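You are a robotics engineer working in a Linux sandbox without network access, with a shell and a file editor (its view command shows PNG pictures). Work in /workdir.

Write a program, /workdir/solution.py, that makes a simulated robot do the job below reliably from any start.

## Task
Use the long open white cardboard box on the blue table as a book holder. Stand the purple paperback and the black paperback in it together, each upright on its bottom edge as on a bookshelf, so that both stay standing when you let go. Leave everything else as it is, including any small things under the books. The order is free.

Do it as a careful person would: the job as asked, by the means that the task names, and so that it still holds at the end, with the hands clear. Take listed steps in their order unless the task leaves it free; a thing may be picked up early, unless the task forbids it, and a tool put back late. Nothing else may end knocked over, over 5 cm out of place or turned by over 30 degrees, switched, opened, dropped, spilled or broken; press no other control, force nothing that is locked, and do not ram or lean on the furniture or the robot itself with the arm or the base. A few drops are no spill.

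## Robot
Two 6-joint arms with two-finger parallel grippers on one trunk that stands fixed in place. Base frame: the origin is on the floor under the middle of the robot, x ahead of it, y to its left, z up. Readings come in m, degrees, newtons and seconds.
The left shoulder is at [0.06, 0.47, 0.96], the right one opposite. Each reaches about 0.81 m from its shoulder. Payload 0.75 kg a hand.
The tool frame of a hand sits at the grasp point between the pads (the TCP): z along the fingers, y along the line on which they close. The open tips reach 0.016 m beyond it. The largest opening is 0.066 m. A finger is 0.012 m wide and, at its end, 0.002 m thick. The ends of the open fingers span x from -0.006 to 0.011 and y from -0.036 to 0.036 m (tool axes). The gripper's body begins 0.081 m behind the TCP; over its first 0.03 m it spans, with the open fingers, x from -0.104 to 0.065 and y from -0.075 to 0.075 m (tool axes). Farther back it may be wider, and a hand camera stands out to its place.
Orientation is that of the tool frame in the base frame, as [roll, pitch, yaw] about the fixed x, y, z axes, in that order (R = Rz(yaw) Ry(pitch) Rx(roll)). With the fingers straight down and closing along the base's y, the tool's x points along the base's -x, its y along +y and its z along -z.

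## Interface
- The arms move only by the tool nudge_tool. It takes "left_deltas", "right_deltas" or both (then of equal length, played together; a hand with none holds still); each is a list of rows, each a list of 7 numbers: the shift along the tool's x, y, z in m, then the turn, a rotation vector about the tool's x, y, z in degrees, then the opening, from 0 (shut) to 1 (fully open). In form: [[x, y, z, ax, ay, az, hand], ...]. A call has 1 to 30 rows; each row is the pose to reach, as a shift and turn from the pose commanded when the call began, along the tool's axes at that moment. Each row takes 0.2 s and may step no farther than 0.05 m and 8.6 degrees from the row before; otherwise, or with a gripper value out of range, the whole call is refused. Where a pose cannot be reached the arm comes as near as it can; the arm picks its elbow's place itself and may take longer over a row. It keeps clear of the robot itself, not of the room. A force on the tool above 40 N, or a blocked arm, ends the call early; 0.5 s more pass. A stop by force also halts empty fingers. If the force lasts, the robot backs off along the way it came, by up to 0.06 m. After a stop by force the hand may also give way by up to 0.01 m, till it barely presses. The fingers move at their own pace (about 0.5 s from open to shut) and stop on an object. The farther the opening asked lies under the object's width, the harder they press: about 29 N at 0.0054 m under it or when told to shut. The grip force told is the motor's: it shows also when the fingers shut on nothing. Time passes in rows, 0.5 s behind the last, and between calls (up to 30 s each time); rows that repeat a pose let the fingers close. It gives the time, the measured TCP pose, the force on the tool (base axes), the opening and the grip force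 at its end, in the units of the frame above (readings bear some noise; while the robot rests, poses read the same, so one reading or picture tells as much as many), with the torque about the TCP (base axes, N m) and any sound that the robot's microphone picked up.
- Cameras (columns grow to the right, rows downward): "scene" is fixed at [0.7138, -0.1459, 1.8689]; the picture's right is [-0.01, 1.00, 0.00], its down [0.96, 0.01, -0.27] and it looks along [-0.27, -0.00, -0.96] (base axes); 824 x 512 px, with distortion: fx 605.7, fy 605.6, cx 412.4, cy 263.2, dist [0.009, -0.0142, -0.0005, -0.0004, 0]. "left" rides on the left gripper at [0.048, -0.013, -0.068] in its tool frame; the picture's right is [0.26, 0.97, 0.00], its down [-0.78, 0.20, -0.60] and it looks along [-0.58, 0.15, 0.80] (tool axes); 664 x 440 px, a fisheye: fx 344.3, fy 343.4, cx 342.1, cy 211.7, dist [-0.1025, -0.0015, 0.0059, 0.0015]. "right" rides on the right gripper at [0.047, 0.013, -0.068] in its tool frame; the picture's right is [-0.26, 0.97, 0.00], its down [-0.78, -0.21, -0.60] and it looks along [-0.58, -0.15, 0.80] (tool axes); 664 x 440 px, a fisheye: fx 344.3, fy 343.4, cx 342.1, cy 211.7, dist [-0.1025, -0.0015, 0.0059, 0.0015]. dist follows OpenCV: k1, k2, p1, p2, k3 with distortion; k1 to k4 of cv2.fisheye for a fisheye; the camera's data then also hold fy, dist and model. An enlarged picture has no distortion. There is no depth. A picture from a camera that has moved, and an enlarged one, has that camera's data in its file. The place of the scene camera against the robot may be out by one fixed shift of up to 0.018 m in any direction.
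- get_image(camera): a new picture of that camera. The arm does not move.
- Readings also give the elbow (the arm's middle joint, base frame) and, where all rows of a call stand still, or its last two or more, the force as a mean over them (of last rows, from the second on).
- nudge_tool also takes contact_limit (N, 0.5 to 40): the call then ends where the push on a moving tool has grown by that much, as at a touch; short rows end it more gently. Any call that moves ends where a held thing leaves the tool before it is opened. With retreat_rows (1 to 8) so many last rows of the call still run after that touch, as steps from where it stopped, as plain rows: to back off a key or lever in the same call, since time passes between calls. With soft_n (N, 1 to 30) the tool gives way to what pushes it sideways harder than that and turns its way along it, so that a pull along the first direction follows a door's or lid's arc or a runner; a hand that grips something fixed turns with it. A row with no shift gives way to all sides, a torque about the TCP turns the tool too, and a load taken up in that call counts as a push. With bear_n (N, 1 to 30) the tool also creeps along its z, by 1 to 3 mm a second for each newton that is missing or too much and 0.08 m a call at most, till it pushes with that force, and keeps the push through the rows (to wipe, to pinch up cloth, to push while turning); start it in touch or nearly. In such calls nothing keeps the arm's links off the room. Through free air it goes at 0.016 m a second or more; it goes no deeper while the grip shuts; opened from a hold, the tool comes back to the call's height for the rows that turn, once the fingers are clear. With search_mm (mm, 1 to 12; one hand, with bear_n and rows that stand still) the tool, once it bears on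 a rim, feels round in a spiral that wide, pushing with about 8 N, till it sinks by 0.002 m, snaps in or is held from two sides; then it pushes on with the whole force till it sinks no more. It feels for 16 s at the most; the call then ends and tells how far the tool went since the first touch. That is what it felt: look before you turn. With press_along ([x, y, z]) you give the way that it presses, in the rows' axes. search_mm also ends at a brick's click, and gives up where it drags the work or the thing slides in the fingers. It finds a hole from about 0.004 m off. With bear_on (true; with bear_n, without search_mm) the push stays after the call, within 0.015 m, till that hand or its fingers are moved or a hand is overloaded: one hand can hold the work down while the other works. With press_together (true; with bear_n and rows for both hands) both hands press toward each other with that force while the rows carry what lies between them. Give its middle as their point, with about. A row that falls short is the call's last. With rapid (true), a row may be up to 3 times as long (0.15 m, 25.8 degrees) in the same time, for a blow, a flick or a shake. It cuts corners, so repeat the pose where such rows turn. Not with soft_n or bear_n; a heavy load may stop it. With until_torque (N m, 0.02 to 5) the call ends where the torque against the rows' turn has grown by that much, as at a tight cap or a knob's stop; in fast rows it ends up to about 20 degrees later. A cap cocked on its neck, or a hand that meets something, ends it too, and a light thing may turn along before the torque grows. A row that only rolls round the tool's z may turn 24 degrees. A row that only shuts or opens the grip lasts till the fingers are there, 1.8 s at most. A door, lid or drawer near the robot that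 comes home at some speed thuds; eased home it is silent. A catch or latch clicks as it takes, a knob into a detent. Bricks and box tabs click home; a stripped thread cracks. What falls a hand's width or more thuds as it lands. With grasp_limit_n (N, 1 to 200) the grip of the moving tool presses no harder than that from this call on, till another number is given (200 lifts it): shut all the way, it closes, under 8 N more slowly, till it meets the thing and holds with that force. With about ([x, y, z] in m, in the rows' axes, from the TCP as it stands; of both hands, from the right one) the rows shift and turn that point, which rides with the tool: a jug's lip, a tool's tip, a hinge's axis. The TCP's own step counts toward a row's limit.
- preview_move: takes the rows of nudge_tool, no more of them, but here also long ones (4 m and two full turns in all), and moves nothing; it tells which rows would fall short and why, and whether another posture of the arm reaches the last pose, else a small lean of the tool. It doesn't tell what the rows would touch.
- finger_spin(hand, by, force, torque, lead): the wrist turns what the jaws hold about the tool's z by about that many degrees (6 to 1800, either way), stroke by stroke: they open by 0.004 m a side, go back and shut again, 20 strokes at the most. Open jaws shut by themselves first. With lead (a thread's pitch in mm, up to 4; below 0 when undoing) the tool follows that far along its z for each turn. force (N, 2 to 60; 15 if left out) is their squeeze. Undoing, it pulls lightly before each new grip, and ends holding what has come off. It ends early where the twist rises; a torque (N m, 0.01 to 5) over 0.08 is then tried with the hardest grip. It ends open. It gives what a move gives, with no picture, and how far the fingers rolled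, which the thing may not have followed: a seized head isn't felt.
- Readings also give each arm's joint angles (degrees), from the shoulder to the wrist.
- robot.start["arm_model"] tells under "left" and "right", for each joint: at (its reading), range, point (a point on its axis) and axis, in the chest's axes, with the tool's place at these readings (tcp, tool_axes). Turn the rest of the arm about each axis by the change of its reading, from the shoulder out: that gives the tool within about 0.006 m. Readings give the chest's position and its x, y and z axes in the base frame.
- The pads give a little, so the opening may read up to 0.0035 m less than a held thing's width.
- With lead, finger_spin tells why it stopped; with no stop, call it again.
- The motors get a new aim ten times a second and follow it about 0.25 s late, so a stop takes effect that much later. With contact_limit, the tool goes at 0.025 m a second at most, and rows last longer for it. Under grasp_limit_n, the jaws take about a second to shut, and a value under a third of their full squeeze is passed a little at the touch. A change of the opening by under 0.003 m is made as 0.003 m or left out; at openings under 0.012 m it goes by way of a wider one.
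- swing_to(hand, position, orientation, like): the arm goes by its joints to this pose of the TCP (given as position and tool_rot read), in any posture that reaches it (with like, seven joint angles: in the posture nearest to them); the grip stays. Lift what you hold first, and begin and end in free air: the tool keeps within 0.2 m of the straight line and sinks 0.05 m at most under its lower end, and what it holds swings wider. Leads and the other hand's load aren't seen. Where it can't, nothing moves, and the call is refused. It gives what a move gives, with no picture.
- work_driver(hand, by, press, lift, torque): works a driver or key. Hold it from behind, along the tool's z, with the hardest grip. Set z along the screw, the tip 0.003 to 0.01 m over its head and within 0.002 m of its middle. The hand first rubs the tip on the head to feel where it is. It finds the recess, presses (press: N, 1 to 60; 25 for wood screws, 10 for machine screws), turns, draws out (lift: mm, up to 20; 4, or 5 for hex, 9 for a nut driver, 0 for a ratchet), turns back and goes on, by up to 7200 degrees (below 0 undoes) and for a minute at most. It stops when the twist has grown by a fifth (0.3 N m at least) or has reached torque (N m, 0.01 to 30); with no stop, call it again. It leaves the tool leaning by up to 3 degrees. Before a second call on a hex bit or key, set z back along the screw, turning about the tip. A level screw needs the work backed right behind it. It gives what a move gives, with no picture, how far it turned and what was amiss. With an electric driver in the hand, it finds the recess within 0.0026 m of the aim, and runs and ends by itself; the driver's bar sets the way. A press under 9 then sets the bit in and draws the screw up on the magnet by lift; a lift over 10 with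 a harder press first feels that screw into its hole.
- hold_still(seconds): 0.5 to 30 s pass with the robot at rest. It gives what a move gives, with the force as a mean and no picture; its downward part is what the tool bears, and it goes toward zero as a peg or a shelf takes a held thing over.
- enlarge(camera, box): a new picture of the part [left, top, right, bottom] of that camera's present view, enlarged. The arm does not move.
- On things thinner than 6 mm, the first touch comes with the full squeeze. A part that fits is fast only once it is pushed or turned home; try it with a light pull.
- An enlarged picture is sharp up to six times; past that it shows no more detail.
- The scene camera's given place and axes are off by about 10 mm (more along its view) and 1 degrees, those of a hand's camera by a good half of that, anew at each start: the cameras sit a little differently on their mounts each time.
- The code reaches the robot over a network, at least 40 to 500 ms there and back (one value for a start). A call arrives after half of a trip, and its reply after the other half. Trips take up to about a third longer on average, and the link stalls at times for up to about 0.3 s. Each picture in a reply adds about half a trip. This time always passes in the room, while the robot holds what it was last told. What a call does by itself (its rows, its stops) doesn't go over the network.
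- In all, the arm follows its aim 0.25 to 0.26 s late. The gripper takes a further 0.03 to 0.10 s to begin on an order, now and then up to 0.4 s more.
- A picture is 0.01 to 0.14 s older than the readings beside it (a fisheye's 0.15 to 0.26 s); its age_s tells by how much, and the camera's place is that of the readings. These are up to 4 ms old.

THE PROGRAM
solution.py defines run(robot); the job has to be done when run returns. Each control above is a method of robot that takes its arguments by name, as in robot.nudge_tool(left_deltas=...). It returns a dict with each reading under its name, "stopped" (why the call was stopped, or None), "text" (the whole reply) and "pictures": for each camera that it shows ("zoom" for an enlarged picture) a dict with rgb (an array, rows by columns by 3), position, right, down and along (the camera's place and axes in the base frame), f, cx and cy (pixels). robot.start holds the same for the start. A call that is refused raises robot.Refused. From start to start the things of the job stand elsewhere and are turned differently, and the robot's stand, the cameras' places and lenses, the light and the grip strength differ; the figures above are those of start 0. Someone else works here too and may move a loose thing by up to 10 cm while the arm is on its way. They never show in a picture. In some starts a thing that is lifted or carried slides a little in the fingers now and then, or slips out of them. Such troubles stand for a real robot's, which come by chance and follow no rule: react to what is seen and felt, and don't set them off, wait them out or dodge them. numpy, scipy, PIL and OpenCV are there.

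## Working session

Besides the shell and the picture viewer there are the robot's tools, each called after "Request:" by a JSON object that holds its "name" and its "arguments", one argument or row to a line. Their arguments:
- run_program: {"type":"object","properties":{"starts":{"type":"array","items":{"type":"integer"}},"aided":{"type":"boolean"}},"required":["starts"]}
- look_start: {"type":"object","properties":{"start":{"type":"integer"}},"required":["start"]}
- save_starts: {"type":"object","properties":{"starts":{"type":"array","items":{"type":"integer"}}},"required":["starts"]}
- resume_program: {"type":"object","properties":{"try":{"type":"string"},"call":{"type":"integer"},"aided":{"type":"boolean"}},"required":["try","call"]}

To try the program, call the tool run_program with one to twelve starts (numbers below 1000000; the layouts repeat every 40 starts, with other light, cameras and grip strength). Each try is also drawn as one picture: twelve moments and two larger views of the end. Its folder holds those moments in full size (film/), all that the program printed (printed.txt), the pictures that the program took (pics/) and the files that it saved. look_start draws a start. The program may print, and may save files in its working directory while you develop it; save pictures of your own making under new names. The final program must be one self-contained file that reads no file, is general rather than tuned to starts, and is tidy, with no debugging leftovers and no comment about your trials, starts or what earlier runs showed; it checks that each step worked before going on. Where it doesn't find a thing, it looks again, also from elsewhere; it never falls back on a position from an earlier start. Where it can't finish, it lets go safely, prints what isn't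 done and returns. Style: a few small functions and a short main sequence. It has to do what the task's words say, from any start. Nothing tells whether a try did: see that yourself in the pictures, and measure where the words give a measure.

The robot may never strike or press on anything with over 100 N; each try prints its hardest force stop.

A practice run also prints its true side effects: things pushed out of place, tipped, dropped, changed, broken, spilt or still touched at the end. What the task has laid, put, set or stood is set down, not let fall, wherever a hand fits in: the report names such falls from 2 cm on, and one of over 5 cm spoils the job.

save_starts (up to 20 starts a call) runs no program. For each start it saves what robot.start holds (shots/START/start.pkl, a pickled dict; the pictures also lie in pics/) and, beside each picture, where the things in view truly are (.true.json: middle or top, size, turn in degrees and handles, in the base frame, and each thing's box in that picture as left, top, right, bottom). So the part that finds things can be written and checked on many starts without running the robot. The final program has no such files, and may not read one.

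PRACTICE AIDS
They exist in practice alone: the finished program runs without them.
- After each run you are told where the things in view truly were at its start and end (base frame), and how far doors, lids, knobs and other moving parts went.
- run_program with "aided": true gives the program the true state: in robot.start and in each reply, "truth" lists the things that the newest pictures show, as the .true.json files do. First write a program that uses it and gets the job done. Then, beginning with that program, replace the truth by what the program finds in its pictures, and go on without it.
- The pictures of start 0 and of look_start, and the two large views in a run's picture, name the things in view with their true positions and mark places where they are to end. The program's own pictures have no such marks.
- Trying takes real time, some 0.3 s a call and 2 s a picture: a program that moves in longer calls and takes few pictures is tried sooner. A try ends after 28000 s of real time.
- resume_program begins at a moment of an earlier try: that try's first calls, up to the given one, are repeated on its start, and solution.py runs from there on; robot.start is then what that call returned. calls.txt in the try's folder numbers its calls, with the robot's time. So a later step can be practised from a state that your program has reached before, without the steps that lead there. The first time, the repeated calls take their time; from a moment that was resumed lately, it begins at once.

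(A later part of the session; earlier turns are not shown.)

```bash
cd /workdir/dev; ls; wc -l p*.py; cat build.sh; cat p0_head.py; cat p5_job.py
```

```text
bak4
bak5
build.sh
cam.py
cams.pkl
cl.py
close.pkl
dbg.py
ed.py
exp1.py
exp2.py
exp3.py
kin.py
lib.py
lib_old.py
mk_resume.py
mont.py
mot.py
o1.txt
o2.txt
ov.py
p0_head.py
p1_old.py
p1_see.py
p1_v3.py
p2_level.py
p3_arm.py
p4_old.py
p4_plan.py
p4_v3.py
p5_job.py
p5_old.py
p5_v3.py
reach0.py
rect.py
show.py
sumr.sh
t_acc.py
t_box.py
t_boxd.py
t_boxov.py
t_cam.py
t_cl.py
t_cl10.py
t_cl2.py
t_cl3.py
t_cl4.py
t_cl5.py
t_cl6.py
t_cl7.py
t_cl8.py
t_cl9.py
t_close.py
t_close2.py
t_close3.py
t_creep.py
t_crop.py
t_fb.py
t_find.py
t_fing.py
t_fing2.py
t_flip.py
t_lay.py
t_lev.py
t_lever.py
t_near.py
t_plan.py
t_plan2.py
t_plan3.py
t_rect.py
t_route.py
t_self.py
t_swing.py
t_tilt.py
t_watch.py
t_watch2.py
t_z.py
tidy1.py
tmp_creep.py
tmp_force.py
tmp_hold.py
tmp_res.py
tr.sh
truth.py
watch.pkl
    88 p0_head.py
   260 p1_old.py
   320 p1_see.py
   276 p1_v3.py
     0 p2_level.py
   272 p3_arm.py
    77 p4_old.py
   138 p4_plan.py
   118 p4_v3.py
   413 p5_job.py
   232 p5_old.py
   325 p5_v3.py
  2519 total
cd /workdir/dev
cat p0_head.py p1_see.py p3_arm.py p4_plan.py p5_job.py > lib.py
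if [ "$1" = final ]; then cp lib.py ../solution.py; else cat lib.py dbg.py > ../solution.py; fi
python3 -m py_compile ../solution.py && wc -l ../solution.py
"""Stand the purple and the black paperback upright in the open white box.

Each book is taken by a top corner, handed to the other arm if only that one reaches the box,
and lowered into the box under the eyes of the scene camera and the free hand's camera.

Poses are 4x4 matrices in the base frame. A book's frame has x toward its bottom
edge, y toward its fore-edge and z out of its front cover. The box's frame lies on
the table under its middle, with x along its length.
"""
import collections
import contextlib
import functools
import itertools
import warnings

import cv2
import numpy as np
from scipy.ndimage import distance_transform_edt, map_coordinates
from scipy.spatial import Delaunay, cKDTree
from scipy.spatial.transform import Rotation

TABLE = 0.72                                        # height of the table's top
BOOK = np.array([0.178, 0.112, 0.022])
COVER_PICTURE = (-0.0155, 0.0584, -0.039, 0.0506)   # x and y range of the picture on a front cover
BOX = np.array([0.226, 0.108, 0.072])
FLOOR = 0.0025                                      # thickness of the box's floor
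LANE, STAGGER = 0.025, 0.035                        # a book's way from the box's middle line, and along from the other
FREE_AIR, TRUNK = 0.89, 0.1                         # the hands swing above this z and ahead of this x
DIRECTIONS = 18                                     # classes into which a picture's edges are sorted
SLANTS = (30, 45, 60, 75)                           # angles between the fingers and a book's spine
NAMES = ("purple", "black")
ROUNDS, STEPS_PER_BOOK = 18, 7
RANDOM = np.random.default_rng(0)
UP = np.array([0.0, 0.0, 1.0])


# ---------------------------------------------------------------- geometry

def pose(position=(0, 0, 0), turn=(0, 0, 0)):
    """A pose from a position and a rotation vector in degrees."""
    result = np.eye(4)
    result[:3, :3] = Rotation.from_rotvec(turn, degrees=True).as_matrix()
    result[:3, 3] = position
    return result


def frame(position, z, x):
    """A pose with the given z axis and an x axis as near to x as it can be."""
    z = np.asarray(z, float) / np.linalg.norm(z)
    y = np.cross(z, x)
    y /= np.linalg.norm(y)
    result = pose(position)
    result[:3, :3] = np.column_stack([np.cross(y, z), y, z])
    return result


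def inv(p):
    return np.linalg.inv(p)


def place(p, points):
    """Points of a thing's own frame at its pose, or at each of many poses."""
    shift = p[:3, 3] if p.ndim == 2 else p[:, None, :3, 3]
    return np.asarray(points) @ np.swapaxes(p[..., :3, :3], -1, -2) + shift


def turn_of(p):
    return Rotation.from_matrix(p[:3, :3]).as_rotvec(degrees=True)


def apart(a, b):
    """Distance (m) and angle (degrees) between two poses."""
    step = inv(a) @ b
    return np.linalg.norm(step[:3, 3]), np.linalg.norm(turn_of(step))


def heading(direction):
    return np.degrees(np.arctan2(direction[1], direction[0]))


def raised(p, height):
    return pose(height * UP) @ p


def backed(tool, distance):
    return tool @ pose((0, 0, -distance))




# ---------------------------------------------------------------- looking

class Overhead:
    """The fixed camera above the table."""

    def __init__(self, robot):
        self.robot, self.whole = robot, View(robot.get_image(camera="scene")["pictures"]["scene"])
        self.correction = pose()
        self.correction[:3, :3] = levelling(self.whole)

    def view(self, points=None):
        """A new picture: the whole scene, or enlarged round the given points."""
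        if points is None:
            view = View(self.robot.get_image(camera="scene")["pictures"]["scene"])
        else:
            pixels, size = self.whole.pixels(points), self.whole.rgb.shape[1::-1]
            box = np.clip([pixels.min(0) - 35, pixels.max(0) + 35], 0, size).astype(int)
            view = View(self.robot.enlarge(camera="scene", box=box.ravel().tolist())["pictures"]["zoom"])
        view.camera[:3, :3] = self.correction[:3, :3] @ view.camera[:3, :3]
        view.camera[:3, 3] += self.correction[:3, 3]
        return view


ON_TABLE = doubt_of((0.008, 0.008, 0.012), (0.3, 0.3, 3))
FILLINGS = {"box": lambda blue, purple, bright: (1 - blue) * (1 - purple) * (0.5 + 0.5 * bright),
            "purple": lambda blue, purple, bright: 0.4 * (1 - blue) + purple,
            "black": lambda blue, purple, bright: (1 - blue) * (1 - purple)}


def candidates(view, name, size, height):
    image, covered = table_map(view, height)
    return rectangles(image, covered, size, FILLINGS[name](*colours(image)))


def find_box(view, last=None, standing=()):
    """The box with these books in it, or None; once it is known, only near to where it was and turned much alike."""
    places = candidates(view, "box", BOX, TABLE + BOX[2] / 2)
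    guesses = [(pose((x, y, TABLE), (0, 0, angle)), merit) for merit, x, y, angle in places]
    if last is not None:
        near = [(frame(guess[:3, 3], UP, guess[:3, 0] * (guess[:3, 0] @ last[:3, 0])), 0) for guess, _ in guesses
                if apart(guess, last)[0] < 0.15]
        guesses = [(last, 0.1), *near]
    fits = [(fit_box(view, guess, ON_TABLE, [place(guess @ book, BOOK_CORNERS) for book in standing], 500), merit)
            for guess, merit in guesses[:4]]
    box, _ = max(fits, key=lambda found: found[0].share + 0.3 * found[1], default=(None, 0))
    return frame(box.pose[:3, 3], UP, box.pose[:3, 0]) if box and box.share > 0.4 else None


def find_book(view, name, others):
    """A book that lies cover up anywhere but where the other things are, or None.

    Where glare hides the picture on its cover, its top edge is taken to be the one toward the robot.
    """
    places = [p for p in candidates(view, name, BOOK, TABLE + 0.08)
              if all(np.hypot(*(other[:2, 3] - p[1:3])) > 0.09 for other in others)][:3]
    fits = [(fit(view, BOOK_SHAPE, pose((x, y, TABLE + 0.08), (0, 0, angle + flip)), ON_TABLE, 1.0, 200), merit)
            for merit, x, y, angle in places for flip in (0, 180)]
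    book, _ = max(fits, key=lambda found: found[0].share + found[1] + 0.07 * found[0].pose[0, 0], default=(None, 0))
    return frame(book.pose[:3, 3], UP, book.pose[:3, 0]) if book and book.share > 0.35 else None


def see_close(arm, name, guess, along, across, turn):
    """A book's pose as the arm's own camera sees it; the guess may be out by so many m and degrees."""
    book = fit_close(arm.view(), name, guess, doubt_of((along, across, across), turn), 500 + int(1.5e5 * across))
    if book.share < 0.62:
        raise Trouble(f"the {arm.side} hand's camera does not show the {name} book where it should be")
    if book.pose[2, 3] < TABLE + 0.04:
        raise Trouble(f"the {name} book lies too low to get a finger under it")
    return book.pose


class Watch:
    """Two views of the box and what goes into it: from above, and from the side by the free hand."""

    MISMATCH = doubt_of((0.002, 0.007, 0.007), 0.4)

    def __init__(self, overhead, arm, box, standing):
        self.overhead, self.arm = overhead, arm
        self.region = place(box, block((-0.2, -0.08, 0), (0.2, 0.08, 0.38)))
        self.books = [place(box @ book, BOOK_CORNERS) for book in standing]
        doubt = doubt_of((0.004, 0.004, 0.002), (0.2, 0.2, 1.5))
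        above = fit_box(overhead.view(self.region), box, doubt, self.books + arm.parts(), 300)
        self.box, view = frame(above.pose[:3, 3], UP, above.pose[:3, 0]), arm.view()
        beside = fit_box(view, self.box, doubt_of(0.02, 3), self.books, 2500)
        if above.share < 0.45 or beside.share < 0.5 or apart(box, self.box)[0] > 0.008:
            raise Trouble("the box is not where it was")
        self.camera, self.box_seen = self.box @ inv(beside.pose) @ view.camera, beside.pose

    def see(self, guess, shift, turn, hold=None):
        """The pose of a book over or in the box; hold is the tool in its frame while it is held."""
        side, top = self.arm.view(), self.overhead.view(self.region)
        self.check_box(side, guess)
        side.camera, doubt = self.camera, doubt_of(shift, turn)

        def hiding(book):
            hand = [] if hold is None else hand_parts(book @ hold, BOOK[2])
            return [*self.books, place(self.box, BOX_CORNERS), *hand]

        def both(start, doubt):
            shape = unhidden(side, BOOK_SHAPE, start, hiding(start))
            beside = fit(side, shape, start, doubt, 1.5, 500 + int(1e5 * shift))
            return beside, fit_upright(top, beside.pose, beside.doubt + self.MISMATCH, hiding(beside.pose))

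        hint = fit_upright(top, guess, doubt, hiding(guess))
        beside, above = max(both(guess, doubt), both(hint.pose, hint.doubt + self.MISMATCH + doubt / 4),
                            key=lambda fits: fits[0].share + fits[1].share)
        if beside.share < (0.5 if above.share > 0.25 else 0.62):
            raise Trouble("the book is not to be seen at the box")
        if above.share < 0.3:
            return beside.pose
        self.camera = pose(above.pose[:3, 3] - beside.pose[:3, 3]) @ self.camera
        return above.pose

    def check_box(self, side, book):
        """The box has to show in the side view just where it first did."""
        as_seen = self.box_seen @ inv(self.box)
        parts = [place(as_seen, part) for part in [*self.books, place(book, BOOK_CORNERS)]]
        if fit_box(side, self.box_seen, doubt_of(0.0015, 0.3), parts, 30).share < 0.4:
            raise Trouble("the box has moved")


def lean(book):
    """By how many degrees an upright book leans toward one of its covers."""
    return abs(np.degrees(np.arcsin(book[2, 2])))


# ---------------------------------------------------------------- the steps

# The looks on the way to a grip: the station, and how far out the book may then be (along, across, turn).
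APPROACH = [(1, 0.013, 0.013, 3), (2, 0.005, 0.008, 1.5), (3, 0.005, 0.007, 1.2), *2 * [(3, 0.003, 0.004, 1)]]


class Job:
    """What is known of the table, and the steps that change it."""

    def __init__(self, robot):
        readings = dict(robot.start)
        self.robot, self.arms = robot, [Arm(robot, side, readings) for side in ("left", "right")]
        self.overhead, self.box = None, None
        self.lying, self.standing, self.stacks, self.steps = {}, {}, {}, collections.Counter()

    def other(self, arm):
        return self.arms[arm is self.arms[0]]

    def holders(self):
        return [arm for arm in self.arms if arm.load]

    def wanted(self):
        """The books that are not in the box and have not been given up."""
        return [name for name in NAMES if name not in self.standing and self.steps[name] < STEPS_PER_BOOK]

    def slots(self):
        return slots_beside(*(book[:2, 3] for book in self.standing.values()))

    def solids(self):
        """The box and the books in it, with a margin round them."""
        books = [place(self.box @ book, BOOK_CORNERS * 1.5) for book in self.standing.values()]
        return [place(self.box, BOX_CORNERS * 1.15), *books]

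    def travel(self, arm, stations, like=None):
        """Swing an arm to the first station, clear of the other arm and the standing books."""
        books = [place(self.box @ book, filled([BOOK_CORNERS])) for book in self.standing.values()]
        arm.travel(stations, np.vstack([self.other(arm).points(self.other(arm).joints)[0], *books]), like)

    def park(self, arm):
        """Bring a hand to its own side, out of the overhead view; a held book lies level there."""
        empty = frame((0.3, 0.56 * arm.sign, 1.12), -UP, (-1, 0, 0))
        self.travel(arm, [carrying(arm, (0.52, 0.38 * arm.sign, 1.03)) if arm.load else empty])

    def search(self, find):
        """Look for a thing from above, then again, then with the camera of each free hand."""
        for arm in [None, None, *(arm for arm in self.arms if not arm.load)]:
            if arm:
                lookout = frame((0.42, 0.2 * arm.sign, 1.25), (0.3, -0.2 * arm.sign, -1), (0, -1, 0))
                self.travel(arm, [lookout @ inv(arm.camera)])
            found = find(arm.view() if arm else self.overhead.view())
            if arm:
                self.park(arm)
            if found is not None:
                break
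        return found

    def survey(self):
        """With both hands out of the way, find the box and, unless one is held, the books."""
        for arm in sorted(self.arms, key=lambda arm: arm.load is not None):
            self.park(arm)
            if arm.camera is None:
                arm.calibrate()
        self.overhead = self.overhead or Overhead(self.robot)
        box = self.search(lambda view: find_box(view, self.box, self.standing.values()))
        if box is None:
            raise Trouble("the box is not to be seen")
        self.overhead.correction[2, 3] += TABLE - box[2, 3]
        self.box = raised(box, TABLE - box[2, 3])
        if self.standing:
            self.check_standing()
        if not self.holders():
            self.find_books()

    def find_books(self):
        self.lying = {}
        for name in self.wanted():
            book = self.search(lambda view: find_book(view, name, [self.box, *self.lying.values()]))
            if book is None:
                print(f"The {name} book is not to be seen.")
                self.steps[name] += 3
            else:
                self.lying[name] = book

    def check_standing(self):
        """Keep as standing only the books whose tops still show where they were left."""
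        books = {name: self.box @ book for name, book in self.standing.items()}
        view = self.overhead.view(place(self.box, BOX_CORNERS * (1, 1, 2.6)))
        for name, book in books.items():
            parts = [place(self.box, BOX_CORNERS), *(place(b, BOOK_CORNERS) for b in books.values() if b is not book)]
            seen = fit_upright(view, book, doubt_of((0.003, 0.008, 0.004), (2, 0.3, 0.3)), parts)
            if seen.share < 0.3:
                del self.standing[name]

    def plan(self):
        """The next book and the way to bring it into the box."""
        takes = {name: list(ways_to_take(self.arms, book, self.solids())) for name, book in self.lying.items()}
        held = {arm.load: [Move(0, np.zeros(6), arm, arm.slant, None)] for arm in self.holders()}
        takes.update(held)
        if len(takes) == 2:
            orders = [order for order in itertools.permutations(takes) if order[1] not in held]
            return first_of_two(self.arms, self.box, takes, orders)
        name, = takes
        return name, best_plan(takes[name], ways_to_stand(self.arms, self.box, self.slots()))

    def advance(self):
        """Take the next step: fetch a book, or stand the one that is held."""
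        if not self.lying:
            return
        name, plan = self.plan()
        self.steps[name] += 1
        if plan.cost > 8:
            for arm in self.holders():
                self.lay_down(arm)
            raise Trouble(f"the {name} book or the box is out of reach")
        if plan.stand.arm.load:
            self.stand(plan.stand)
            return
        if not self.holders():
            self.take(name, plan.take)
        if plan.stand.arm is not plan.take.arm:
            self.hand_over(plan.take.arm, plan.stand)

    def grasp(self, name, book, move):
        """Find a level book with the hand's camera and shut the fingers on its top corner."""
        arm, hold = move.arm, grip(move.arm, move.slant)
        like = arm.posture(taking_stations(book, hold), move.joints)[1]
        self.travel(arm, [overlooking(book, hold)], like)
        book = see_close(arm, name, book, 0.025, 0.025, 4)
        self.travel(arm, taking_stations(book, hold), like)
        for station, *doubt in APPROACH:
            tool = taking_stations(book, hold)[station]
            if apart(arm.tool, tool)[0] < 0.005:
                break
            arm.go(tool, 0.015, 3)
            book = see_close(arm, name, book, *doubt)
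        arm.load, arm.slant, arm.held, arm.since = name, move.slant, inv(hold), arm.readings["time_s"]
        arm.set_fingers(0.0, 5)
        arm.check_grip()

    def take(self, name, move):
        """Grasp a lying book and lift it."""
        self.stacks[name] = self.lying[name][:3, 3]
        self.grasp(name, self.lying[name], move)
        move.arm.go(raised(move.arm.tool, 0.17), tries=1)
        move.arm.check_grip()

    def hand_over(self, giver, move):
        """Hold the book level between the arms, where the other hand takes its second top corner."""
        book = pose((0.55, 0, 1.03))
        tool = book @ inv(giver.held)
        self.travel(giver, [tool, backed(tool, 0.08)])
        giver.go(tool, tries=3)
        self.grasp(giver.load, book, move)
        giver.let_go()
        move.arm.check_grip()
        self.park(giver)

    def stand(self, move):
        """Bring the held book over its place, lower it till it rests, let go and see that it stands."""
        arm, watcher, name, hold = move.arm, self.other(move.arm), move.arm.load, grip(move.arm, move.slant)
        goal, standing = standing_at(self.box, *move.slot, arm), list(self.standing.values())
        self.travel(watcher, [viewpoint(watcher, arm, goal, [self.box @ book for book in standing])])
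        watch = Watch(self.overhead, watcher, self.box, standing)
        self.box = watch.box
        goal = standing_at(self.box, *move.slot, arm)
        self.travel(arm, placing_stations(goal, hold))
        arm.go(placing_stations(goal, hold)[1], tries=1)
        book = lower_in(arm, watch, goal, hold)
        self.standing[name] = inv(self.box) @ book
        arm.let_go()
        arm.go(placing_stations(goal, inv(arm.held))[-1], tries=1)
        self.standing[name] = inv(self.box) @ watch.see(book, 0.008, 2.5)

    def draw_back(self):
        """After a step that failed: keep a book that is still held, and get both hands up and clear."""
        for arm in self.holders():
            with arm.regardless():
                arm.set_fingers(0.0, 2)
        holder = min((arm for arm in self.holders() if arm.grips()), key=lambda arm: arm.since, default=None)
        for arm in sorted(self.arms, key=lambda arm: arm is holder):
            with arm.regardless():
                if arm is not holder and (arm.load or arm.tool[2, 3] < 1.08):
                    arm.let_go()
                arm.go(raised(arm.tool, np.clip(1.08 - arm.tool[2, 3], 0, 0.2)), tries=1)
        if holder:
            with holder.regardless():
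                self.check_hold(holder)

    def see_held(self, arm, slants):
        """The fit of a level book, held at about one of these slants, in the overhead view."""
        view = self.overhead.view(place(arm.tool, block((-0.17, 0, -0.17), (0.17, 0, 0.17))))
        hand, doubt = hand_parts(arm.tool, arm.width), doubt_of(0.02, 4)
        guesses = [arm.tool @ inv(grip(arm, slant)) for slant in slants]
        return max((fit(view, unhidden(view, BOOK_SHAPE, guess, hand), guess, doubt, 1.5, 600) for guess in guesses),
                   key=lambda book: book.share)

    def check_hold(self, arm):
        """Show a held book to the overhead camera, and allow for how far it has turned between the pads."""
        self.park(self.other(arm))
        self.travel(arm, [carrying(arm, (0.55, 0.05 * arm.sign, 1.03))])
        book = self.see_held(arm, range(-30, 190, 15))
        slant = -arm.sign * heading(arm.tool[:3, 2] @ book.pose[:3, :3])
        if book.share > 0.5 and abs(slant - arm.slant) > 8:
            arm.slant = slant
        arm.held = inv(grip(arm, arm.slant))

    def lay_down(self, arm):
        """Lay a held book gently where a book was taken from or, if that is out of reach, across the empty box."""
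        places = [self.stacks[name] for name in (arm.load, *self.standing)]
        if not self.standing:
            places.append(self.box[:3, 3] + (BOX[2] + BOOK[2] / 2) * UP)
        ways = [(spot, laying_stations(pose(spot, (0, 0, angle)), grip(arm, arm.slant)))
                for spot in places for angle in sorted(range(-120, 121, 15), key=abs)]
        spot, stations = min(ways, key=lambda way: max(1, arm.posture(way[1])[0]) + blocked(way[1], self.solids()) / 2)
        self.travel(arm, stations)
        arm.go(stations[1])
        book = self.see_held(arm, [arm.slant])
        if book.share > 0.5:
            arm.go(pose((spot - book.pose[:3, 3]) * (1, 1, 0)) @ arm.tool)
        arm.set_down()
        arm.let_go()
        arm.go(raised(arm.tool, 0.17), tries=1)

    def finish(self):
        """Let go of what is still held, take the hands away and say how the job stands."""
        for arm in self.arms:
            with arm.regardless():
                if arm.load:
                    self.lay_down(arm)
                self.park(arm)
        for name in NAMES:
            if name in self.standing and lean(self.standing[name]) < 5:
                print(f"The {name} book stands in the box.")
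            else:
                print(f"Not done: the {name} book does not stand upright in the box.")


def lower_in(arm, watch, goal, hold):
    """Steer the held book, by what the watch sees, until it rests upright at its goal."""
    def measure(shift=0.008, turn=2.5):
        arm.check_grip()
        book = watch.see(arm.tool @ arm.held, shift, turn, hold)
        arm.held = inv(arm.tool) @ book
        return book

    def steer(target, near, tries):
        for _ in range(tries):
            arm.go(target @ inv(arm.held), 0.015, 3)
            off = inv(target) @ measure()
            if np.all(np.abs(off[:3, 3]) < near) and np.linalg.norm(turn_of(off)) < 2.5:
                return
        if np.any(np.abs(off[:3, 3]) > 2 * np.array(near)):
            raise Trouble("the book cannot be brought over its place")

    measure(0.02, 4)
    short, over = (station @ inv(hold) for station in placing_stations(goal, hold)[1:3])
    steer(short, (0.02, 0.02, 0.01), 3)
    steer(over, (0.012, 0.007, 0.005), 4)
    arm.lower(4.4)
    book = measure()
    for _ in range(3):
        if lean(book) > 2 or np.any(np.abs((inv(goal) @ book)[1:3, 3]) > (0.012, 0.005)):
            steer(raised(goal, max(book[2, 3] - goal[2, 3], 0.022)), (0.02, 0.012, 0.005), 2)
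        arm.set_down()
        book = measure()
        if book[2, 3] - goal[2, 3] > BOX[2] / 2:
            raise Trouble("the book has caught on something")
        if lean(book) < 3.5:
            return book
    raise Trouble("the book does not come to rest upright")


def run(robot):
    warnings.simplefilter("ignore")
    job = Job(robot)
    for _ in range(ROUNDS):
        try:
            job.survey()
            if not job.wanted() or any(arm.load not in job.wanted() for arm in job.holders()):
                break
            job.advance()
        except (Trouble, robot.Refused) as trouble:
            print(f"Trouble: {trouble}.")
            job.draw_back()
    job.finish()
```

```bash
cd /workdir/dev; cat p3_arm.py
```

```text
# ---------------------------------------------------------------- the arms

class Trouble(Exception):
    """A step that did not work."""


def block(low, high):
    return np.array(list(itertools.product(*zip(low, high))), float)


def fingers(width):
    """Corners of both fingers, in the tool frame, at that opening."""
    one = np.vstack([block((-0.006, 0.001, 0.017), (0.01, 0.006, 0.017)),
                     block((-0.033, 0.008, -0.08), (0.028, 0.04, -0.055))])
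    return [(one + (0, width / 2, 0)) * (1, sign, 1) for sign in (1, -1)]


PALM = [block((-0.03, -0.075, -0.125), (0.025, 0.075, -0.081)), block((-0.115, -0.022, -0.135), (-0.02, 0.022, -0.08)),
        block((0.02, -0.025, -0.1), (0.062, 0.025, -0.056)), block((-0.03, -0.03, -0.24), (0.03, 0.03, -0.125))]
BOOK_CORNERS = block(-BOOK / 2, BOOK / 2)
BOX_CORNERS = block(BOX * (-0.5, -0.5, 0), BOX * (0.5, 0.5, 1))


def hand_parts(tool, width):
    return [place(tool, part) for part in PALM + fingers(width)]


def filled(parts):
    """The corners of convex parts and the points midway between them."""
    return np.unique(np.vstack([((p[:, None] + p) / 2).reshape(-1, 3) for p in parts]).round(3), axis=0)


HAND_POINTS = filled([*PALM, block((-0.006, -0.04, -0.06), (0.011, 0.04, 0.016))])


def between(start, end, step=0.02, angle=4.0):
    """Poses on the straight way from start to end, without the start."""
    distance, turn = apart(start, end)
    shares = np.linspace(0, 1, 1 + int(np.ceil(max(distance / step, turn / angle, 1))))[1:]
    change = inv(start) @ end
    return moved(start, np.outer(shares, [*change[:3, 3], *turn_of(change)]))


class Arm:
    """One arm: its readings, its kinematics and its moves."""

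    LINKS, BEND = (0.3059, 0.3, 0.1997), 11.31
    LOW, HIGH = np.array([[-175, -104, 2, -175, -105, -175], [175, 70, 178, 175, 126, 175]])

    def __init__(self, robot, side, readings):
        self.robot, self.side, self.readings = robot, side, readings
        self.sign = 1 if side == "left" else -1
        self.shoulder = np.array([0.06, 0.47 * self.sign, 0.96])
        self.mirror = np.array([-self.sign, 1, 1, -self.sign, 1, -self.sign])
        self.opening, self.mounting, self.camera = 1.0, np.eye(4), None
        self.load, self.slant, self.held, self.since = None, SLANTS[0], None, 0

    @property
    def tool(self):
        turn = Rotation.from_euler("xyz", self.readings[self.side + "_tool_rot"], degrees=True)
        return pose(self.readings[self.side + "_position"], turn.as_rotvec(degrees=True))

    @property
    def joints(self):
        return np.delete(self.readings[self.side + "_joint angles"], 2)

    @property
    def width(self):
        return self.readings[self.side + "_gripper_width"]

    def points(self, joints):
        """Points on the hand, the forearm and the held book for each row of joint angles."""
        tools, elbows = self.forward(joints)
        local = np.vstack([HAND_POINTS, place(self.held, filled([BOOK_CORNERS]))]) if self.load else HAND_POINTS
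        wrists = tools[:, :3, 3] - self.LINKS[2] * tools[:, :3, 2]
        return np.concatenate([place(tools, local), np.linspace(elbows, wrists, 8, axis=1)], 1)

    def parts(self):
        """The hand, the forearm and the held book as convex parts."""
        forearm = self.points(self.joints)[0, -8:, None] + block((-0.04,) * 3, (0.04,) * 3)
        book = [place(self.tool @ self.held, BOOK_CORNERS)] if self.load else []
        return [*hand_parts(self.tool, self.width), forearm.reshape(-1, 3), *book]

    def forward(self, joints):
        """The tool's pose and the elbow's place for each row of joint angles."""
        q = np.atleast_2d(joints) * self.mirror
        upper = Rotation.from_euler("ZY", q[:, :2] + (0, self.BEND), degrees=True)
        fore = Rotation.from_euler("ZY", np.column_stack([q[:, 0], q[:, 1] + q[:, 2]]), degrees=True)
        hand = fore * Rotation.from_euler("ZYZ", q[:, 3:], degrees=True)
        elbows = self.shoulder + upper.apply(self.LINKS[0] * UP)
        tools = np.tile(np.eye(4), (len(q), 1, 1))
        tools[:, :3, :3] = hand.as_matrix()
        tools[:, :3, 3] = elbows + fore.apply(self.LINKS[1] * UP) + hand.apply(self.LINKS[2] * UP)
        return tools, elbows

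    def inverse(self, tools, flip):
        """Joint angles for each tool pose, with the wrist bent one way or the other."""
        upper, fore, hand = self.LINKS
        x, y, z = (tools[:, :3, 3] - hand * tools[:, :3, 2] - self.shoulder).T
        elbow = np.arccos(np.clip((x * x + y * y + z * z - upper ** 2 - fore ** 2) / (2 * upper * fore), -1, 1))
        lean = np.arctan2(np.hypot(x, y), z) - np.arctan2(fore * np.sin(elbow), upper + fore * np.cos(elbow))
        waist = np.arctan2(y, x)
        m = Rotation.from_euler("ZY", np.column_stack([waist, lean + elbow])).inv().as_matrix() @ tools[:, :3, :3]
        wrist = (np.arctan2(flip * m[:, 1, 2], flip * m[:, 0, 2]), flip * np.arccos(np.clip(m[:, 2, 2], -1, 1)),
                 np.arctan2(flip * m[:, 2, 1], -flip * m[:, 2, 0]))
        angles = np.degrees(np.column_stack([waist, lean, elbow, *wrist]))
        return (angles + (0, -self.BEND, self.BEND, 0, 0, 0)) * self.mirror

    def postures(self, stations):
        """Both ways to pass straight through these poses: the strain and the first joint angles.

        The strain grows toward the joints' limits, full stretch and a straight wrist; 1 is as much as is safe.
        """
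        tools = np.concatenate([stations[:1], *map(between, stations, stations[1:])])
        for flip in (1, -1):
            q = self.inverse(tools, flip)
            room = np.minimum(q - self.LOW, self.HIGH - q).min()
            jump = np.abs(np.diff(q, axis=0)).max(initial=0)
            elbow, wrist = q[:, 2].min(), np.abs(q[:, 4]).min()
            yield max(0, (75 - elbow) / 36, (25 - room) / 20, jump / 40, (25 - wrist) / 20), q[0]

    def posture(self, stations, like=None):
        """The strain and first joint angles of the way that is easy and near to the given angles."""
        like = self.joints if like is None else like
        return min(self.postures(stations), key=lambda way: way[0] ** 4 + np.abs(way[1] - like).sum() / 1500)

    def view(self):
        """A new picture of the hand's camera."""
        view = View(self.robot.get_image(camera=self.side)["pictures"][self.side], self.mounting)
        for finger in fingers(self.width):
            view.hide(place(self.tool, finger))
        return view

    def calibrate(self):
        """Find how the hand's camera sits on its mount from where it shows the open fingers."""
        view = View(self.robot.get_image(camera=self.side)["pictures"][self.side])
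        tool, share, _ = fit(view, FINGERS_SHAPE, self.tool, doubt_of(0.005, 0.3), 2.5)
        if share > 0.5:
            self.mounting = inv(view.camera) @ self.tool @ inv(tool) @ view.camera
        self.camera = inv(self.tool) @ view.camera @ self.mounting

    def call(self, control, **arguments):
        """Run one control of the robot; a stop is a Trouble."""
        reply = getattr(self.robot, control)(**arguments)
        self.readings.update(reply)
        if reply["stopped"]:
            raise Trouble(f"the {self.side} arm stopped: {reply['stopped']}")

    def regardless(self):
        """A context in which a failed move is passed over."""
        return contextlib.suppress(Trouble, self.robot.Refused)

    def shift(self, target, step=0.02):
        """Move straight by as much as the target lies from the tool."""
        start = self.tool
        way = between(start, target, step)
        for first in range(0, len(way), 30):
            steps = inv(way[first - 1] if first else start) @ way[first:first + 30]
            rows = [[*s[:3, 3].tolist(), *turn_of(s).tolist(), self.opening] for s in steps]
            self.call("nudge_tool", **{self.side + "_deltas": rows})

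    def go(self, target, step=0.02, tries=6):
        """Move straight to the target, and again for what the soft joints fell short.

        Near full stretch the joints' friction alone can read as a force, so one stop is borne.
        """
        stops = 0
        for _ in range(tries):
            try:
                self.shift(target, step)
            except Trouble:
                stops += 1
                if stops > 1:
                    raise
            distance, angle = apart(self.tool, target)
            if distance < 0.0025 and angle < 0.8:
                return

    def lower(self, seconds):
        """Creep straight down for that long, or till what is held rests on something."""
        self.call("nudge_tool", bear_n=3, press_along=(-UP @ self.tool[:3, :3]).tolist(),
                  **{self.side + "_deltas": [[0, 0, 0, 0, 0, 0, self.opening]] * round(5 * seconds)})

    def set_down(self):
        """Lower till the tool sinks no farther."""
        for _ in range(4):
            height = self.tool[2, 3]
            self.lower(3)
            if height - self.tool[2, 3] < 0.006:
                return

    def set_fingers(self, opening, rows=3):
        openings = np.linspace(self.opening, opening, rows + 1)[1:].tolist()
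        self.opening = opening
        self.call("nudge_tool", **{self.side + "_deltas": [[0, 0, 0, 0, 0, 0, o] for o in [*openings, opening]]})

    def grips(self):
        return abs(self.width - BOOK[2]) < 0.005

    def check_grip(self):
        if not self.grips():
            raise Trouble(f"the {self.side} hand does not hold the book")

    def let_go(self):
        """Open the fingers slowly and draw them back along themselves."""
        self.set_fingers(max(self.opening, 0.8), 8)
        self.load, self.slant = None, SLANTS[0]
        self.go(backed(self.tool, 0.08), 0.01, 1)
        self.set_fingers(1.0, 1)

    def swing(self, joints):
        tool = self.forward(joints)[0][0]
        self.call("swing_to", hand=self.side, position=tool[:3, 3].tolist(), like=np.insert(joints, 2, 0).tolist(),
                  orientation=Rotation.from_matrix(tool[:3, :3]).as_euler("xyz", degrees=True).tolist())

    def travel(self, stations, obstacles, like=None):
        """Swing through free air to the first of these poses, in a posture that suits them all."""
        goal = self.posture(stations, like)[1]
        if np.abs(goal - self.joints).max() < 5:
            return
        for step in (35, 20, 12, 8):
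            way = self.route(self.joints, goal, cKDTree(obstacles))
            gone = np.append(0, np.abs(np.diff(way, axis=0)).max(1).cumsum())
            with contextlib.suppress(self.robot.Refused):
                for mark in np.linspace(0, gone[-1], 2 + int(gone[-1] / step))[1:]:
                    self.swing(np.array([np.interp(mark, gone, angles) for angles in way.T]))
                return
        raise Trouble(f"the {self.side} arm cannot swing to its place")

    def lever(self, joints):
        """For each row of joint angles, the lever with which the held book's weight turns it between the pads."""
        if not self.load:
            return np.zeros(len(joints))
        tools = self.forward(joints)[0]
        return np.abs(tools[:, 2, :3] @ np.cross(self.held[:3, 3] - 0.008 * UP, (0, 1, 0)))

    def rooms(self, joints, obstacles):
        """For each row of joint angles, the room to spare below, from the trunk, the obstacles and the arm itself."""
        points = self.points(joints)
        hand, book, forearm = np.split(points, [len(HAND_POINTS), -8], axis=1)
        links = np.hstack([np.linspace(self.shoulder, forearm[:, 0], 8, axis=1), forearm])
        rooms = [points[..., 2] - FREE_AIR, np.hstack([hand, book])[..., 0] - TRUNK,
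                 obstacles.query(points, distance_upper_bound=0.1)[0] - 0.07,
                 np.linalg.norm(book[:, :, None] - links[:, None], axis=-1).min(2) - 0.12]
        return np.stack([room.min(1, initial=0.03) for room in rooms], -1)

    def crowding(self, ways, obstacles):
        """For each way, by how much it lacks room, beyond what its ends do."""
        room = self.rooms(ways.reshape(-1, 6), obstacles).reshape(*ways.shape[:2], -1).swapaxes(0, 1)
        return np.maximum(0, np.minimum(0, np.linspace(room[0], room[-1], len(room))) - 0.005 - room).max((0, 2))

    def route(self, start, goal, obstacles):
        """A short way in joint angles that stays high and clear, and on which a held book hangs well."""
        line = np.linspace(start, goal, 21)
        low, high = np.minimum(line, self.LOW + (10, 10, 35, 10, 10, 10)), np.maximum(line, self.HIGH - 10)
        waves, best = np.sin(np.outer(np.linspace(0, np.pi, len(line)), (1, 2))), np.zeros((2, 6))
        for spread in (0, 1, 0.7, 0.5, 0.3, 0.2):
            sizes = np.linspace(0, spread, 100 if spread else 1)[:, None, None]
            bends = best + sizes * RANDOM.normal(size=(len(sizes), 2, 6)) * np.outer((1, 0.5), (15, 25, 25, 45, 40, 45))
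            ways = np.clip(line + waves @ bends, low, high)
            crowding = self.crowding(ways, obstacles)
            twist = np.maximum(0, self.lever(ways.reshape(-1, 6)).reshape(ways.shape[:2]).max(1) - 0.03)
            lengths = np.linalg.norm(np.diff(ways, axis=1) * (2, 2, 2, 1, 1, 1), axis=2).sum(1)
            choice = np.argmin(lengths / 1e4 + twist + 10 * crowding + (crowding > 0))
            best = bends[choice]
            if not spread and crowding[0] == twist[0] == 0:
                break
        if crowding[choice] > 0:
            raise Trouble(f"no free way for the {self.side} arm")
        return ways[choice]
```

```bash
cd /workdir/dev; cat p4_plan.py; cat t_near.py; ls ../runs | tail -15
```

```text
# ---------------------------------------------------------------- grips and plans

def grip(arm, slant):
    """The tool in a book's frame, slanting in over one top corner, with a finger on each cover."""
    cos, sin = np.cos(np.radians(slant)), np.sin(np.radians(slant))
    along = np.array([cos, -arm.sign * sin, 0])
    tips = np.array([0.026 - BOOK[0] / 2, 0.02 * arm.sign, 0])
    return frame(tips - 0.016 * along, along, (sin, arm.sign * cos, 0))


def dipped(tool, angle):
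    """The tool with its fingers pointing lower by that angle."""
    axis = np.cross(UP, tool[:3, 2])
    return tool @ pose(turn=angle * (axis / np.linalg.norm(axis)) @ tool[:3, :3])


def overlooking(book, hold):
    """The tool's pose from which its camera shows the whole of a lying book."""
    tool = dipped(book @ hold @ pose(turn=(0, 20, 0)), 36)
    tool[:3, 3] = book[:3, 3] - tool[:3, :3] @ (-0.11, 0, 0.15) + 0.035 * UP
    return tool


def taking_stations(book, hold):
    """Tool poses for a lying book: above it, looking at its corner, before it, round it, and lifted."""
    tool = raised(dipped(book @ hold, 5), 0.007)
    looking = raised(tool @ pose((0.032, 0, -0.1)), 0.055)
    return [raised(looking, 0.055), looking, tool @ pose((0.012, 0, -0.055)), tool, raised(tool, 0.17)]


def carrying(arm, position):
    """The tool's pose at which the held book lies level at about that place."""
    return pose(position) @ grip(arm, np.clip(arm.slant, min(SLANTS), max(SLANTS)))


def laying_stations(book, hold):
    """Tool poses for laying a book down: high over its place, just over it, on it, and drawn back."""
    tool = dipped(book @ hold, 5)
    return [raised(tool, 0.17), raised(tool, 0.04), tool, backed(tool, 0.08)]


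def standing_at(box, along, across, way, arm):
    """An upright book in the box, for an arm that reaches in along way times the box's x."""
    return box @ frame((along, across, FLOOR + BOOK[0] / 2), (0, way * arm.sign, 0), -UP)


def placing_stations(goal, hold):
    """Tool poses for standing a book: high up, short of the box, over it, in it, drawn back and clear."""
    tool = goal @ hold
    back = -tool[:3, 2] * (1, 1, 0) / np.linalg.norm(tool[:2, 2])
    short, away = pose(0.1 * back + 0.22 * UP) @ tool, backed(tool, 0.08)
    high, clear = pose(0.04 * (back + UP)) @ short, pose(0.04 * back + 0.09 * UP) @ away
    return [high, short, raised(tool, 0.115), tool, away, clear]


def watching(arm, target, azimuth):
    """The tool's pose from which its camera looks at the target from that side, slightly downward."""
    along = pose(turn=(0, 0, azimuth))[:3, :3] @ (0.33, 0, -0.12)
    return frame(target - along, along, np.cross(UP, along)) @ inv(arm.camera)


def viewpoint(watcher, holder, goal, standing):
    """The pose from which the free hand best sees a book go to its goal."""
    target, stations = goal[:3, 3] + 0.07 * UP, placing_stations(goal, inv(holder.held))
    flip = np.sign(holder.posture(stations)[1][4])
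    busy = cKDTree(holder.points(holder.inverse(np.array(stations), flip)).reshape(-1, 3))

    def cost(azimuth):
        strain, joints = watcher.posture([watching(watcher, target, azimuth)], np.zeros(6))
        crowding = max(0, 0.12 - busy.query(watcher.points(joints)[0])[0].min())
        slant = abs((azimuth - heading(stations[0][:3, 2]) + 180) % 360 - 180)
        behind = sum(np.cos(np.radians(azimuth - heading(goal[:3, 3] - book[:3, 3]))) > 0.3 for book in standing)
        return strain ** 4 + 30 * crowding + min(abs(slant - 50) + 10, abs(slant - 140)) / 100 + 0.3 * behind

    return watching(watcher, target, min(range(-180, 180, 10), key=lambda a: cost(a) + RANDOM.uniform(0, 0.05)))


Move = collections.namedtuple("Move", "cost joints arm slant slot")
Plan = collections.namedtuple("Plan", "cost take stand")


def slots_beside(other=None):
    """Places (along, across, way) in the box, beside the book that stands there at (along, across) if any.

    The second book stays nearer to its hand than the first, so that the fingers have room to open.
    """
    if other is None:
        return list(itertools.product((-0.018, 0, 0.018), (LANE, -LANE), (1, -1)))
    across = np.clip(other[1] - np.sign(other[1]) * 2 * LANE, -LANE - 0.004, LANE + 0.004)
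    return [(other[0] - STAGGER * way, across, way) for way in (1, -1) if other[0] * way > -0.01]


def blocked(stations, solids):
    """Whether the hand meets one of these convex solids at any of the stations."""
    hand = place(np.array(stations), HAND_POINTS)
    return any((Delaunay(solid).find_simplex(hand) >= 0).any() for solid in solids)


def ways_to_take(arms, book, solids):
    for arm, slant in itertools.product(arms, SLANTS):
        stations = taking_stations(book, grip(arm, slant))
        cost = 3 * blocked(stations, solids) + abs(slant - 55) / 300
        for strain, joints in arm.postures(stations):
            yield Move(strain ** 4 + cost, joints, arm, slant, None)


def ways_to_stand(arms, box, slots):
    for arm, slot in itertools.product(arms, slots):
        for slant in sorted({*SLANTS, min(arm.slant, 90)}):
            for strain, joints in arm.postures(placing_stations(standing_at(box, *slot, arm), grip(arm, slant))):
                yield Move(strain ** 4 + (slot[0] / 0.09) ** 2 + abs(slant - 55) / 300, joints, arm, slant, slot)


def best_plan(takes, stands):
    """The easiest pair of a way to take a book and a way to stand it, with a handover if need be."""
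    def cost(take, stand):
        if take.arm is stand.arm:
            return np.abs(take.joints - stand.joints).sum() / 1500 + 99 * (take.slant != stand.slant)
        hands_fit = 45 <= take.slant <= 110 and 45 <= stand.slant and take.slant + stand.slant >= 105
        return 1 + abs(take.joints[3]) / 1500 + 99 * (not hands_fit)

    pairs = itertools.product(takes, stands)
    return min((Plan(take.cost + stand.cost + cost(take, stand), take, stand) for take, stand in pairs),
               key=lambda plan: plan.cost)


def first_of_two(arms, box, takes, orders):
    """Which book to stand first, and how, so that the other is easy as well."""
    options = []
    for slot in slots_beside():
        now, later = (list(ways_to_stand(arms, box, slots)) for slots in ([slot], slots_beside(slot)))
        for one, other in orders:
            first, second = best_plan(takes[one], now), best_plan(takes[other], later)
            hiding = place(inv(box), second.stand.arm.shoulder * (1, -1, 1))[1] * slot[1] > 0
            options.append((first.cost + second.cost + 0.2 * hiding, one, first))
    return min(options, key=lambda option: option[0])[1:]
import re,glob,sys
from lib import *
class R: Refused=Exception
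res=[]
for d in sorted(sum((glob.glob('/workdir/runs/%s*'%r) for r in sys.argv[1:]),[])):
    arms={k[0]:Arm(R,k,{}) for k in('left','right')};sl={};last={};box=None;st=[]
    for l in open(d+'/trace.txt'):
        m=re.match(r'SURVEY box \[(.*?)\] (-?\d+) \{.*\} \{(.*)\}',l)
        if m:
            box=pose(np.array(m[1].split(),float),(0,0,float(m[2])))
            st=[box@frame(np.array(x.split(','),float),(0,1,0),-UP) for x in re.findall(r'\[(.*?)\]',m[3])]
        m=re.match(r'PLAN \w+ (\w)\w+ (\d+) (\w)\w+ (\d+)',l)
        if m: sl[m[3]]=int(m[4]);sl[m[1]]=int(m[2])
        m=re.match(r'\s+#(\d+) t\d+ (\w) (\S+) p\[(.*?)\] q\[(.*?)\].* w([\d.]+)',l)
        if not m: continue
        k=m[2];o='l' if k=='r' else 'r';a=arms[k];q=np.array(m[5].split(),float);a.load=float(m[6])<0.03
        if a.load: a.held=inv(grip(a,sl[k]))
        qs=np.linspace(last.get(k,q),q,4);last[k]=q
        if o not in last: continue
        ob=cKDTree(arms[o].points(last[o])[0]);r=a.rooms(qs,ob).min(0);P=a.points(qs).reshape(-1,3)
        ds=min([cKDTree(place(b,filled([filled([BOOK_CORNERS])]))).query(P)[0].min() for b in st]+[1])
        res.append((r[0]+FREE_AIR,r[1]+TRUNK,r[2]+0.07,r[3]+0.12,ds,d[-12:],m[1],m[3][:44],a.load))
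for i,(name,f) in enumerate([('z swing',lambda r:'swing' in r[7] and 'grasp' not in r[7]),('x',lambda r:1),('other arm',lambda r:not re.search('grasp|let_go|hand_over',r[7])),('own',lambda r:1),('standing',lambda r:not re.search('steer|lower|let_go|go<stand',r[7]))]):
    print(name)
    for r in sorted(filter(f,res),key=lambda r:r[i])[:4]: print('   %.3f'%r[i],*r[5:])
024_start86
025_start83
026_start116
027_start100
027_start102
027_start103
027_start144
027_start155
027_start90
027_start91
027_start93
027_start95
027_start96
027_start98
027_start99
```

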